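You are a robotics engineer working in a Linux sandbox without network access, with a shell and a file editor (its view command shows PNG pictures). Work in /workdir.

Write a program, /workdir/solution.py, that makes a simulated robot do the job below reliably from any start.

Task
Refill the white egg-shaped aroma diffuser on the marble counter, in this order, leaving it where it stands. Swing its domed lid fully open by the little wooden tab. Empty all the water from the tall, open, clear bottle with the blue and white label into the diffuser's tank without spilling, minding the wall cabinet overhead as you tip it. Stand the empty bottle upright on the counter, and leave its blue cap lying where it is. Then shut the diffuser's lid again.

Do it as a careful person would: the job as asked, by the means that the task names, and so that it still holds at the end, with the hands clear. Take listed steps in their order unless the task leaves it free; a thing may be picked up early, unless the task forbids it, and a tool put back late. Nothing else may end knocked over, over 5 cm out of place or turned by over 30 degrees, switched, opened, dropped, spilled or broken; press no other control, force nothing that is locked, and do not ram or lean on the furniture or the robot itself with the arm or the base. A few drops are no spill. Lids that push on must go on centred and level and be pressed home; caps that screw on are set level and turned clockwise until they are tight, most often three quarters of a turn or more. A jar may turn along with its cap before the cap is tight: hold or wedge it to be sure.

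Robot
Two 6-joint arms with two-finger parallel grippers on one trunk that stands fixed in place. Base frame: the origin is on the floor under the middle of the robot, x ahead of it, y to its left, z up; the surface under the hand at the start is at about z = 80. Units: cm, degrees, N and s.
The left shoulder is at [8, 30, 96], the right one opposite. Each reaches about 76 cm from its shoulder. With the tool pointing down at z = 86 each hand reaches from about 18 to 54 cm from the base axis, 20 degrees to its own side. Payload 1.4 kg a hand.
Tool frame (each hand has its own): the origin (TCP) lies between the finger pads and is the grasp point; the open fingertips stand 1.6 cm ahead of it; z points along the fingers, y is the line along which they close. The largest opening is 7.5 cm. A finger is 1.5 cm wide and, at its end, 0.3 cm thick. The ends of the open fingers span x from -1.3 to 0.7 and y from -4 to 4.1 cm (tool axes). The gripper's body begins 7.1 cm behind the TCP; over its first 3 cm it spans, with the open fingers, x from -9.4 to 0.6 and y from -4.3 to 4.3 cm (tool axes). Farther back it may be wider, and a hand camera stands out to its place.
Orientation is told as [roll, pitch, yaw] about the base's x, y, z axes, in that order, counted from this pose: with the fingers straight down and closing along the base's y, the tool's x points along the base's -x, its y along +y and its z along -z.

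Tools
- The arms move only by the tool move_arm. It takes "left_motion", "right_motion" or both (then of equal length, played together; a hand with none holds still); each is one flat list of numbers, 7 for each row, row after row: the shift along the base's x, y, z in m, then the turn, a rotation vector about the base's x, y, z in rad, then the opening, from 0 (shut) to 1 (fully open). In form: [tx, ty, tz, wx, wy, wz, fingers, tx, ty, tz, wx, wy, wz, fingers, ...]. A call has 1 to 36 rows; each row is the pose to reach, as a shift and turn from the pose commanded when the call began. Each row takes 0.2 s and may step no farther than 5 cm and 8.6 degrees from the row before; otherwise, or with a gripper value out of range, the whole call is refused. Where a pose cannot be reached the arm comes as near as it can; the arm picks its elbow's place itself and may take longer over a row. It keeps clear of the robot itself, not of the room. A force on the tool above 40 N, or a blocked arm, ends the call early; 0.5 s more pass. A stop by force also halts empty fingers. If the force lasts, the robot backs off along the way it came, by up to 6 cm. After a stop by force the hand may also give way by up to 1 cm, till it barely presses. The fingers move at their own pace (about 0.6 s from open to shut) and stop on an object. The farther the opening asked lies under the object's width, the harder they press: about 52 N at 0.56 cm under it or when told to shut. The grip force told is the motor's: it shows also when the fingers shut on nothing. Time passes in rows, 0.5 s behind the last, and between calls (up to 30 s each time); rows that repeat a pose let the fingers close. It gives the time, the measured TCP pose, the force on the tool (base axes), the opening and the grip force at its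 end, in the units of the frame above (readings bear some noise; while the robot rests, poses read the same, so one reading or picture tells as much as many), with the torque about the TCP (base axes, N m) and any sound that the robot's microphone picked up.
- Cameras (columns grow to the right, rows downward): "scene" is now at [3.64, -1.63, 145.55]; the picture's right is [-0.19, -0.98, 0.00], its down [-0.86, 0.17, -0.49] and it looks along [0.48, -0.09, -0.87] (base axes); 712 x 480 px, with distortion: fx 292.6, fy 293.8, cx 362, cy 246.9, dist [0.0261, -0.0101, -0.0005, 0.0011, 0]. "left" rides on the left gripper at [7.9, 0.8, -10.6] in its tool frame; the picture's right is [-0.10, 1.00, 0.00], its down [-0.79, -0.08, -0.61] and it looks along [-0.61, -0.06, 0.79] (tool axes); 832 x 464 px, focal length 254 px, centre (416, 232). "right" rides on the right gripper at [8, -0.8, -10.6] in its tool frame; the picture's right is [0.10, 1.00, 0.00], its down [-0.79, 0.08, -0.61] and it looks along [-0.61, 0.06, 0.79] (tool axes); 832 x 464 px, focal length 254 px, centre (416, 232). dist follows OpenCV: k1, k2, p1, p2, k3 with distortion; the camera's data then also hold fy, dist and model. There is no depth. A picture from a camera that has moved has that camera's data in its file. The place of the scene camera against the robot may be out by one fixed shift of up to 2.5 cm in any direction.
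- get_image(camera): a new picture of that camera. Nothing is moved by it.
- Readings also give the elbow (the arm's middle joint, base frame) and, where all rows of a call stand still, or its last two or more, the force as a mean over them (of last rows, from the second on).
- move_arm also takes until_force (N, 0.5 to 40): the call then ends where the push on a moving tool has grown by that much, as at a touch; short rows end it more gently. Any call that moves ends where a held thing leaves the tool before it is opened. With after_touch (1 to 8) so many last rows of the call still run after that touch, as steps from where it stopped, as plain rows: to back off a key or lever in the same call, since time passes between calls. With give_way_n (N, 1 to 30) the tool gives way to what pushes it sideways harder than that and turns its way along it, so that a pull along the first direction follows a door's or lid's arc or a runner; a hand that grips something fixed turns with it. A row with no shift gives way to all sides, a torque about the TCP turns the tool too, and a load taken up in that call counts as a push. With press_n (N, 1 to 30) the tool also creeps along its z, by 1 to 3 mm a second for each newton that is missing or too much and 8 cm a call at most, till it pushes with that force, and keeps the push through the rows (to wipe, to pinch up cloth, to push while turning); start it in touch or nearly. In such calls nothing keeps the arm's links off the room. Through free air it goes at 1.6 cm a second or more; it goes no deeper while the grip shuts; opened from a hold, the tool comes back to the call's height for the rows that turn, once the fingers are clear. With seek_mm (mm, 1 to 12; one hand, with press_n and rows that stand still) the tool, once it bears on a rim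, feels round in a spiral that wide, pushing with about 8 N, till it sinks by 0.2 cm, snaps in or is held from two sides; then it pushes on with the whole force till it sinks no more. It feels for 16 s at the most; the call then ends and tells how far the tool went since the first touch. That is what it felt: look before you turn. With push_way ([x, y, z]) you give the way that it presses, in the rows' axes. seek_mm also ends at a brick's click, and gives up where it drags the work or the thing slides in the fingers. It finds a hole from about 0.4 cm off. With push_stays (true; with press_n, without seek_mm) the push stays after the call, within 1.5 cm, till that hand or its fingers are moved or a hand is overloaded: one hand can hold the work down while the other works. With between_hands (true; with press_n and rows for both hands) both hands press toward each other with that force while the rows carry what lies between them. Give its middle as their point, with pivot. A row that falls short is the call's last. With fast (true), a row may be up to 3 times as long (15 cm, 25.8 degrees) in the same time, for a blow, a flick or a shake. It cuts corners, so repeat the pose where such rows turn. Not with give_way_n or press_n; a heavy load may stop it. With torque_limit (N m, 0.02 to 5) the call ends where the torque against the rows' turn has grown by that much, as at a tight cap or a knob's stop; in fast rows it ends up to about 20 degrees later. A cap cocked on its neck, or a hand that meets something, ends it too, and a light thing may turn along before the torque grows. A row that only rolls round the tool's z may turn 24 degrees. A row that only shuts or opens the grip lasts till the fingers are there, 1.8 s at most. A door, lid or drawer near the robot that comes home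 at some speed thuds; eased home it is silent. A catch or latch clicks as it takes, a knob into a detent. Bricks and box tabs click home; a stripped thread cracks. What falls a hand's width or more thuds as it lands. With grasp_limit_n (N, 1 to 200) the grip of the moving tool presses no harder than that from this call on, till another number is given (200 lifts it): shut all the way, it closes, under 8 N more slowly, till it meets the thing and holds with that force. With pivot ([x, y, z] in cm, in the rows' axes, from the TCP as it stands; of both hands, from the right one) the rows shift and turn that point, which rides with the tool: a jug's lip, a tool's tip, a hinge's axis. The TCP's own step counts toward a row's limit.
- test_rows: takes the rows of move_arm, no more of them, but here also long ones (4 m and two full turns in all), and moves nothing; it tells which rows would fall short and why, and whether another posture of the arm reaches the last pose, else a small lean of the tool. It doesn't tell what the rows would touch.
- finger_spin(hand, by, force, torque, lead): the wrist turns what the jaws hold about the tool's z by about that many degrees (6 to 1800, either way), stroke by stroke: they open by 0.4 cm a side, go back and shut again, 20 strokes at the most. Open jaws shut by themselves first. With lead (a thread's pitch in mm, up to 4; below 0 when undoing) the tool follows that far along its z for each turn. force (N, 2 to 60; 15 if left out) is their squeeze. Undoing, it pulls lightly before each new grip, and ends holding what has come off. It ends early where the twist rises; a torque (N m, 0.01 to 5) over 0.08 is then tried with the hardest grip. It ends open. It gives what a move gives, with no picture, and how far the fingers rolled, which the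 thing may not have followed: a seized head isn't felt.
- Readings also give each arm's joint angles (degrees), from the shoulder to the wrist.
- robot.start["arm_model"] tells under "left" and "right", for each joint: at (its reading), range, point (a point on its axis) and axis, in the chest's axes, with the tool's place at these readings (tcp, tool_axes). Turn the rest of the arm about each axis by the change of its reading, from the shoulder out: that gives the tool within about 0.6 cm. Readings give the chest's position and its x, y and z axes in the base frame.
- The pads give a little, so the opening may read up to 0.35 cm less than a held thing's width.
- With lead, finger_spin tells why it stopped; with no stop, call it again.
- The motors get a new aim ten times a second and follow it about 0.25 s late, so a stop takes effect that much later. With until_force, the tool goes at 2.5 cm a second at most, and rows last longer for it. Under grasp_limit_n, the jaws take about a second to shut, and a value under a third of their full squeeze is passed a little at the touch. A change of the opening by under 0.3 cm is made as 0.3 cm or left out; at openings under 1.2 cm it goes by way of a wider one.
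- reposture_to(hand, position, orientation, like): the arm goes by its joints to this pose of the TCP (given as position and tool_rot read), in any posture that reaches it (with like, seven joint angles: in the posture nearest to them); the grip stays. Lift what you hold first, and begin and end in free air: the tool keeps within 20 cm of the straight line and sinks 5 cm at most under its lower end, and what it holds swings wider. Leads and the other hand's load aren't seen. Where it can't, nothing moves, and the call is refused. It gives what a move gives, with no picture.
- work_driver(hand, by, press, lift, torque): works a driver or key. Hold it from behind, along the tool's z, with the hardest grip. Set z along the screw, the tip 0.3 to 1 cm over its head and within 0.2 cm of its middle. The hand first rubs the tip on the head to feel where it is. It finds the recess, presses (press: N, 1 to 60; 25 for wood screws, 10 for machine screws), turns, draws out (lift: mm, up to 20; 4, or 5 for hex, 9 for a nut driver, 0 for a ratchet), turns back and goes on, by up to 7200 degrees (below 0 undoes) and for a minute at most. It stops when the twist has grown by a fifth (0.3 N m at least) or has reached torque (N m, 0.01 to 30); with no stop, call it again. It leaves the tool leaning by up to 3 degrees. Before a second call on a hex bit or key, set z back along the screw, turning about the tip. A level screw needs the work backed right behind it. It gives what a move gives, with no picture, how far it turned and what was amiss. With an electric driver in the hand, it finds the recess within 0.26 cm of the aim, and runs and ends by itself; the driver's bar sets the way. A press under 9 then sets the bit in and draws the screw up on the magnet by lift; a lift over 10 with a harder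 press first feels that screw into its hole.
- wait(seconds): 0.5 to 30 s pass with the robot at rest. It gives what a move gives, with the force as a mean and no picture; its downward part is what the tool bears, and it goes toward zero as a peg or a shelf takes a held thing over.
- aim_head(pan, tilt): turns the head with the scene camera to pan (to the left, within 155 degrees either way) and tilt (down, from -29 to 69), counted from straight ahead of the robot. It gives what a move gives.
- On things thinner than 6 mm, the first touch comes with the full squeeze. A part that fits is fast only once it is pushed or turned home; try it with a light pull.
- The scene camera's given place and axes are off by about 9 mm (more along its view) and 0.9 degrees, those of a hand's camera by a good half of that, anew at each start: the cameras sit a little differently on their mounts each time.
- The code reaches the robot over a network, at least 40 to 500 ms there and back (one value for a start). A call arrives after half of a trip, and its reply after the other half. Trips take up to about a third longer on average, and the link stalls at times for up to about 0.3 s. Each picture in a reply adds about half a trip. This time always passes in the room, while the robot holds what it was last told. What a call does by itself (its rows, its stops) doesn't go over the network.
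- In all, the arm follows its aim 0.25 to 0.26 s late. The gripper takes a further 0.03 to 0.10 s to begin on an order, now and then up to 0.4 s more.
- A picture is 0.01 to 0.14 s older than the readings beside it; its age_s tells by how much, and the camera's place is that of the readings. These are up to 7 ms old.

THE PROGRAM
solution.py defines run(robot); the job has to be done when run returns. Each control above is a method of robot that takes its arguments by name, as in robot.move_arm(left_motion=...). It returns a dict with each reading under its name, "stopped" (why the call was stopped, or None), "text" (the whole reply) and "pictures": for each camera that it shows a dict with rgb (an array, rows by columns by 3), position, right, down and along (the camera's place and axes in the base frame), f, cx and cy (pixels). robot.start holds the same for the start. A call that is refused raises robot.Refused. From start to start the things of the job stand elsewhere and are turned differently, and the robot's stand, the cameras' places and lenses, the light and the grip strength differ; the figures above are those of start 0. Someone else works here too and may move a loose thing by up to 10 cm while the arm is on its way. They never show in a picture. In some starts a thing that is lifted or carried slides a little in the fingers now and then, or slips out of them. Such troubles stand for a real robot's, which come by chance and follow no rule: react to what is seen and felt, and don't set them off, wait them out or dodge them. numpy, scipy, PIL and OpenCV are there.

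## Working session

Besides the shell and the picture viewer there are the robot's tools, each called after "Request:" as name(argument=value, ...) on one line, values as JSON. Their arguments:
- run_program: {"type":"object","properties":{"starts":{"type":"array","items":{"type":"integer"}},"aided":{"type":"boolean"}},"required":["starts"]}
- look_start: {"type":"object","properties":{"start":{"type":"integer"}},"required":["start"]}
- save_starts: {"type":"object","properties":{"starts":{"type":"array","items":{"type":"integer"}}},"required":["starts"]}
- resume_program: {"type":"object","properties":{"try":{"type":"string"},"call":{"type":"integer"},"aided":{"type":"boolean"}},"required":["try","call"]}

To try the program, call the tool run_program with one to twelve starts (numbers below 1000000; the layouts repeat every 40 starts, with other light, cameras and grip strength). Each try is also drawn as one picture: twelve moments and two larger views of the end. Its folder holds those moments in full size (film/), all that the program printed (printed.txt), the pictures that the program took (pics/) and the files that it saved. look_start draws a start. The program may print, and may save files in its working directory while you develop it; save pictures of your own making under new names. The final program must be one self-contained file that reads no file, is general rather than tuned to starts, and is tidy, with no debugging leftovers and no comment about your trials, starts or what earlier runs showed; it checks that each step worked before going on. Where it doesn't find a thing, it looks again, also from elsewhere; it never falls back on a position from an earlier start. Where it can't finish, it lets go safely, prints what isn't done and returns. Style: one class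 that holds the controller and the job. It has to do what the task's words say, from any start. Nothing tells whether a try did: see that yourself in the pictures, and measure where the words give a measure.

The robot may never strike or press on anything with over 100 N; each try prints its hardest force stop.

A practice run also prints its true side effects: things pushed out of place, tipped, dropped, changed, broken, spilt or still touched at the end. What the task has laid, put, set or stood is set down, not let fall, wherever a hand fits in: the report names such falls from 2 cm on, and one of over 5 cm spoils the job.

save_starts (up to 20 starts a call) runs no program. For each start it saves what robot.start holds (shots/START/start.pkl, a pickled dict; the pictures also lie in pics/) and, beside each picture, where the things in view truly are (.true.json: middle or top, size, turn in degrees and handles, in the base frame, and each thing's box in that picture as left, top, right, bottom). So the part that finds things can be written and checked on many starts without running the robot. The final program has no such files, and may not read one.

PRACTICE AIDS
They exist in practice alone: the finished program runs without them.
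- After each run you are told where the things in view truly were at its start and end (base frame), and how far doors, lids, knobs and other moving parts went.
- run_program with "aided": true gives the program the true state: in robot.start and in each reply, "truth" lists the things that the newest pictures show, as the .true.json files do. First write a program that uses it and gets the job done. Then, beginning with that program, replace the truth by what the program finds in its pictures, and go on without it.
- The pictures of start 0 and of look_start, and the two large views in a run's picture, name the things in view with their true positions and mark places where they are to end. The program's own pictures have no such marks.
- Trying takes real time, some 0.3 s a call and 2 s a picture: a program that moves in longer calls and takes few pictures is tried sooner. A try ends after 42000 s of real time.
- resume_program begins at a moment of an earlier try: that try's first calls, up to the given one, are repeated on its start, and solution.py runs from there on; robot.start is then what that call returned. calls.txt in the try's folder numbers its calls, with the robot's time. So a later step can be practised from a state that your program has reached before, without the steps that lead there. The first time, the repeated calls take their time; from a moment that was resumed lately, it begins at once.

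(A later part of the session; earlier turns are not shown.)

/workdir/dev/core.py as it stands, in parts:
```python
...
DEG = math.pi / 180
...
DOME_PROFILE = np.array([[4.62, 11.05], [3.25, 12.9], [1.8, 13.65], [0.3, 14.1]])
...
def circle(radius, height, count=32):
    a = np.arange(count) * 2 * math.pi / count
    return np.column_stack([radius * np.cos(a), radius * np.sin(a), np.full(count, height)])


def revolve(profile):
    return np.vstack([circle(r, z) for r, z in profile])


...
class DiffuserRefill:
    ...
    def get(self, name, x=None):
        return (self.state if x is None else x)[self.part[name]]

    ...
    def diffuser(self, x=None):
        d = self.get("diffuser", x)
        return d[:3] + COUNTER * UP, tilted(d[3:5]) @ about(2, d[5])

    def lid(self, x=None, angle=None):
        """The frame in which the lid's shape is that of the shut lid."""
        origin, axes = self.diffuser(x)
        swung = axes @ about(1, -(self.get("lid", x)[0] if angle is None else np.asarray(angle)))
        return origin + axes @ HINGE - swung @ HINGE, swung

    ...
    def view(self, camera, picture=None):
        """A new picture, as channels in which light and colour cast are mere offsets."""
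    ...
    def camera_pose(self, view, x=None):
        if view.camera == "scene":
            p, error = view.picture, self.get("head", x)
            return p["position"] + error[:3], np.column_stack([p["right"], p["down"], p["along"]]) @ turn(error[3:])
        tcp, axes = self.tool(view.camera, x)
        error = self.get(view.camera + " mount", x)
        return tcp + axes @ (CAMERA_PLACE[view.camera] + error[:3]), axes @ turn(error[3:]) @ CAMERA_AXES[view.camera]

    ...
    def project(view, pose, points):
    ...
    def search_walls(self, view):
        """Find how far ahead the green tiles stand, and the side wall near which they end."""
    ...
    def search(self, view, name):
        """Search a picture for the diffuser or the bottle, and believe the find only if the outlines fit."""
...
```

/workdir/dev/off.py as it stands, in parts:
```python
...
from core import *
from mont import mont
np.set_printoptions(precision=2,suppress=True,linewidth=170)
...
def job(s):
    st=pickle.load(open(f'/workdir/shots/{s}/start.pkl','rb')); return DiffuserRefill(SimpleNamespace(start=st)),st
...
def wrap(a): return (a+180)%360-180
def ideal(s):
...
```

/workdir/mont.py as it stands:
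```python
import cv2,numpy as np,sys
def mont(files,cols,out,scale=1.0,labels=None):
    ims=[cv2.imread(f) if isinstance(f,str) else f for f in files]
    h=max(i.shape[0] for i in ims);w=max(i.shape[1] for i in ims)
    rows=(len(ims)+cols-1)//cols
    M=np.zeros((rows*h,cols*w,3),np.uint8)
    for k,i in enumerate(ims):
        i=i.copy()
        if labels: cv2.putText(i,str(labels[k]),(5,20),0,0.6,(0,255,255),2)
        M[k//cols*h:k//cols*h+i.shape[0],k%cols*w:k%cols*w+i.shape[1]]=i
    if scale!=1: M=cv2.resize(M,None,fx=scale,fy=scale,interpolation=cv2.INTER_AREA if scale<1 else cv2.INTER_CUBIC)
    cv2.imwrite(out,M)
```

View /workdir/v/a.png

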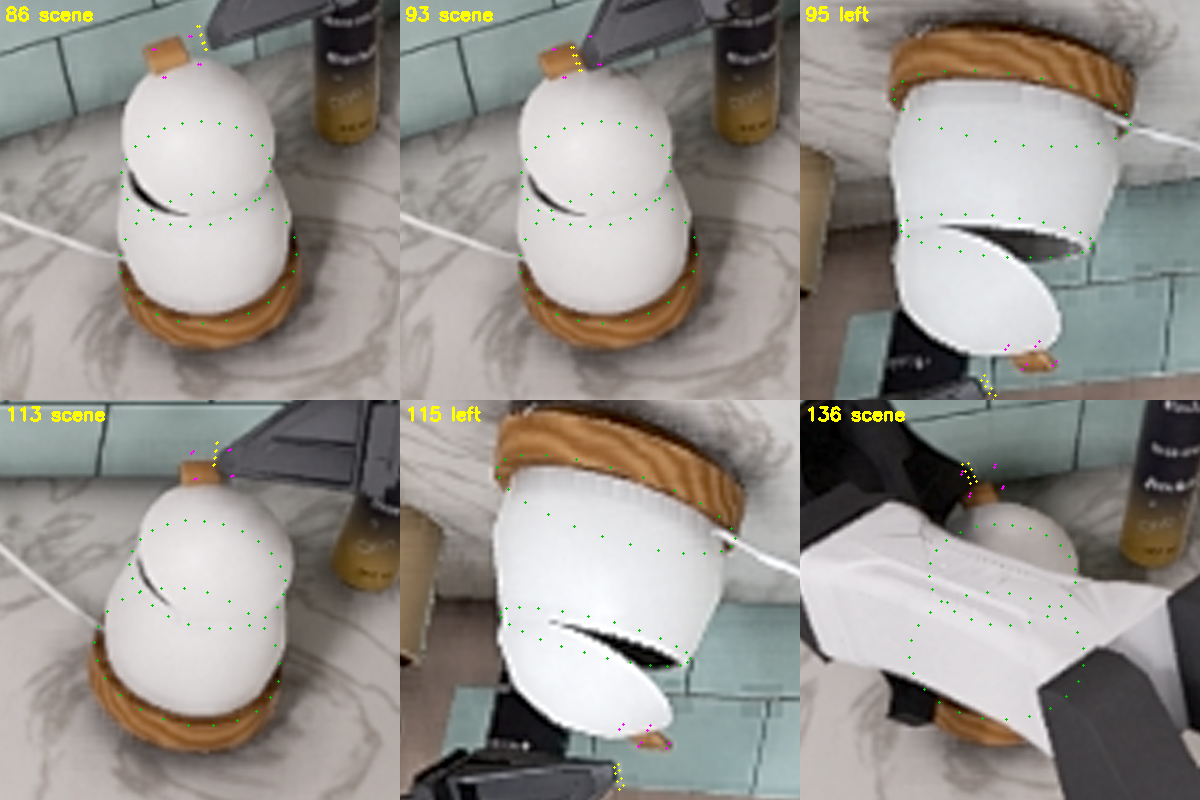

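```bash
cd /workdir && cat > dev/g2.py <<'E'
from off import *
ims=[];lab=[]
for s in map(int,sys.argv[1:]):
    j,T=ideal(s); j2,st=job(s); v=j2.view('scene',st['pictures']['scene']); j2.search_walls(v); j2.search(v,'diffuser'); j2.search(v,'bottle')
    off=j2.diffuser()[0]-j.diffuser()[0]
    m=np.r_[np.array(T['distilled water bottle cap']['centre'][:2])-[33,-20],0]
    o,A=j.diffuser(); a=o+A@[-6,0,1.5]; p=np.array([76.5,3.5,101.5])+m
    pose=j2.camera_pose(v); u=j2.project(v,pose,np.linspace(a,p,12)+off); c=u.mean(0); sc=2.4
    M=np.array([[sc,0,200-c[0]*sc],[0,sc,150-c[1]*sc]]); im=cv2.warpAffine(np.ascontiguousarray(v.picture['rgb'][...,::-1]),M,(400,300),flags=cv2.INTER_CUBIC)
    for q in u: cv2.circle(im,tuple((M@[*q,1]).round().astype(int).tolist()),1,(0,0,255),-1)
    ims.append(im); lab.append('%d y%d L%.0f'%(s,wrap(j.get('diffuser')[5]/DEG),np.linalg.norm(a-p)))
mont(ims,4,'/workdir/v/a.png',1,lab)
for s in range(40):
    j,T=ideal(s); A=np.radians(np.arange(60,106)); o,R=j.lid(angle=A); P=revolve(DOME_PROFILE)
    x=(o[:,None]+P@R.transpose(0,2,1))[...,0].max(1)-j.get('wall')[0]
    if x[-1]>-4: print(s,'head %d gap %.1f max %d'%(wrap(j.get('diffuser')[5]/DEG),-x[-1],A[x<0].max()/DEG),end=' | ')
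E
python3 dev/g2.py 24 12 27 19 33 11 38 1 28 15 35 13 25 18 30 26
```

```text
Traceback (most recent call last):
  File "/workdir/dev/g2.py", line 4, in <module>
    j,T=ideal(s); j2,st=job(s); v=j2.view('scene',st['pictures']['scene']); j2.search_walls(v); j2.search(v,'diffuser'); j2.search(v,'bottle')
                                                                                                ~~~~~~~~~^^^^^^^^^^^^^^
  File "/workdir/dev/core.py", line 783, in search
    self.get("diffuser")[5] = self.search_lid([view], np.radians(np.arange(-180, 180, 2)), self.get("lid"))[0]
                              ~~~~~~~~~~~~~~~^^^^^^^^^^^^^^^^^^^^^^^^^^^^^^^^^^^^^^^^^^^^^^^^^^^^^^^^^^^^^^
  File "/workdir/dev/core.py", line 751, in search_lid
    self.note("lid search", pairs, strength)
    ^^^^^^^^^
AttributeError: 'DiffuserRefill' object has no attribute 'note'. Did you mean: 'route'?
```

View /workdir/v/a.png

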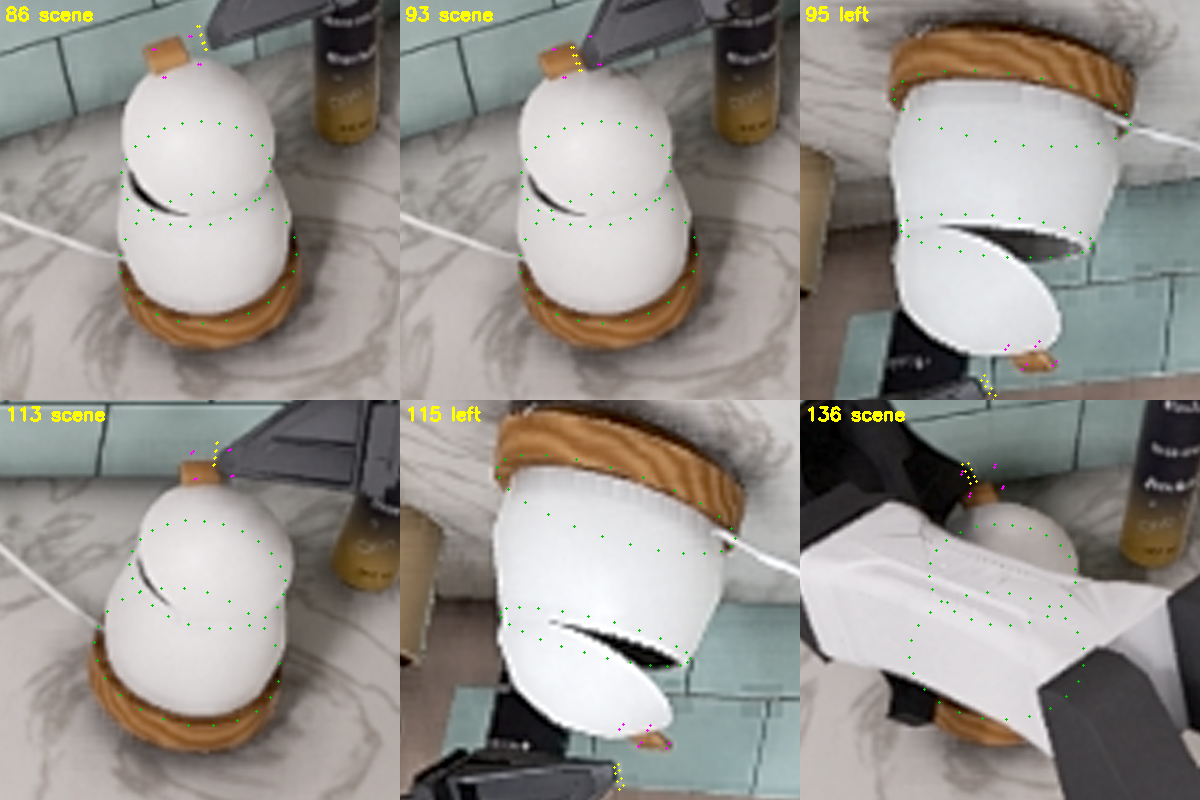

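```bash
cd /workdir && sed -i 's/^from mont import mont/from mont import mont\nDiffuserRefill.note=lambda *a:None/' dev/off.py && python3 dev/g2.py 24 12 27 19 33 11 38 1 28 15 35 13 25 18 30 26
```

```text
7 head -96 gap 2.2 max 105 | 13 head 146 gap -1.3 max 87 | 18 head -88 gap 3.8 max 105 | 21 head -128 gap 3.4 max 105 | 35 head 134 gap -0.5 max 96 | 37 head -169 gap 2.7 max 105 | 
```

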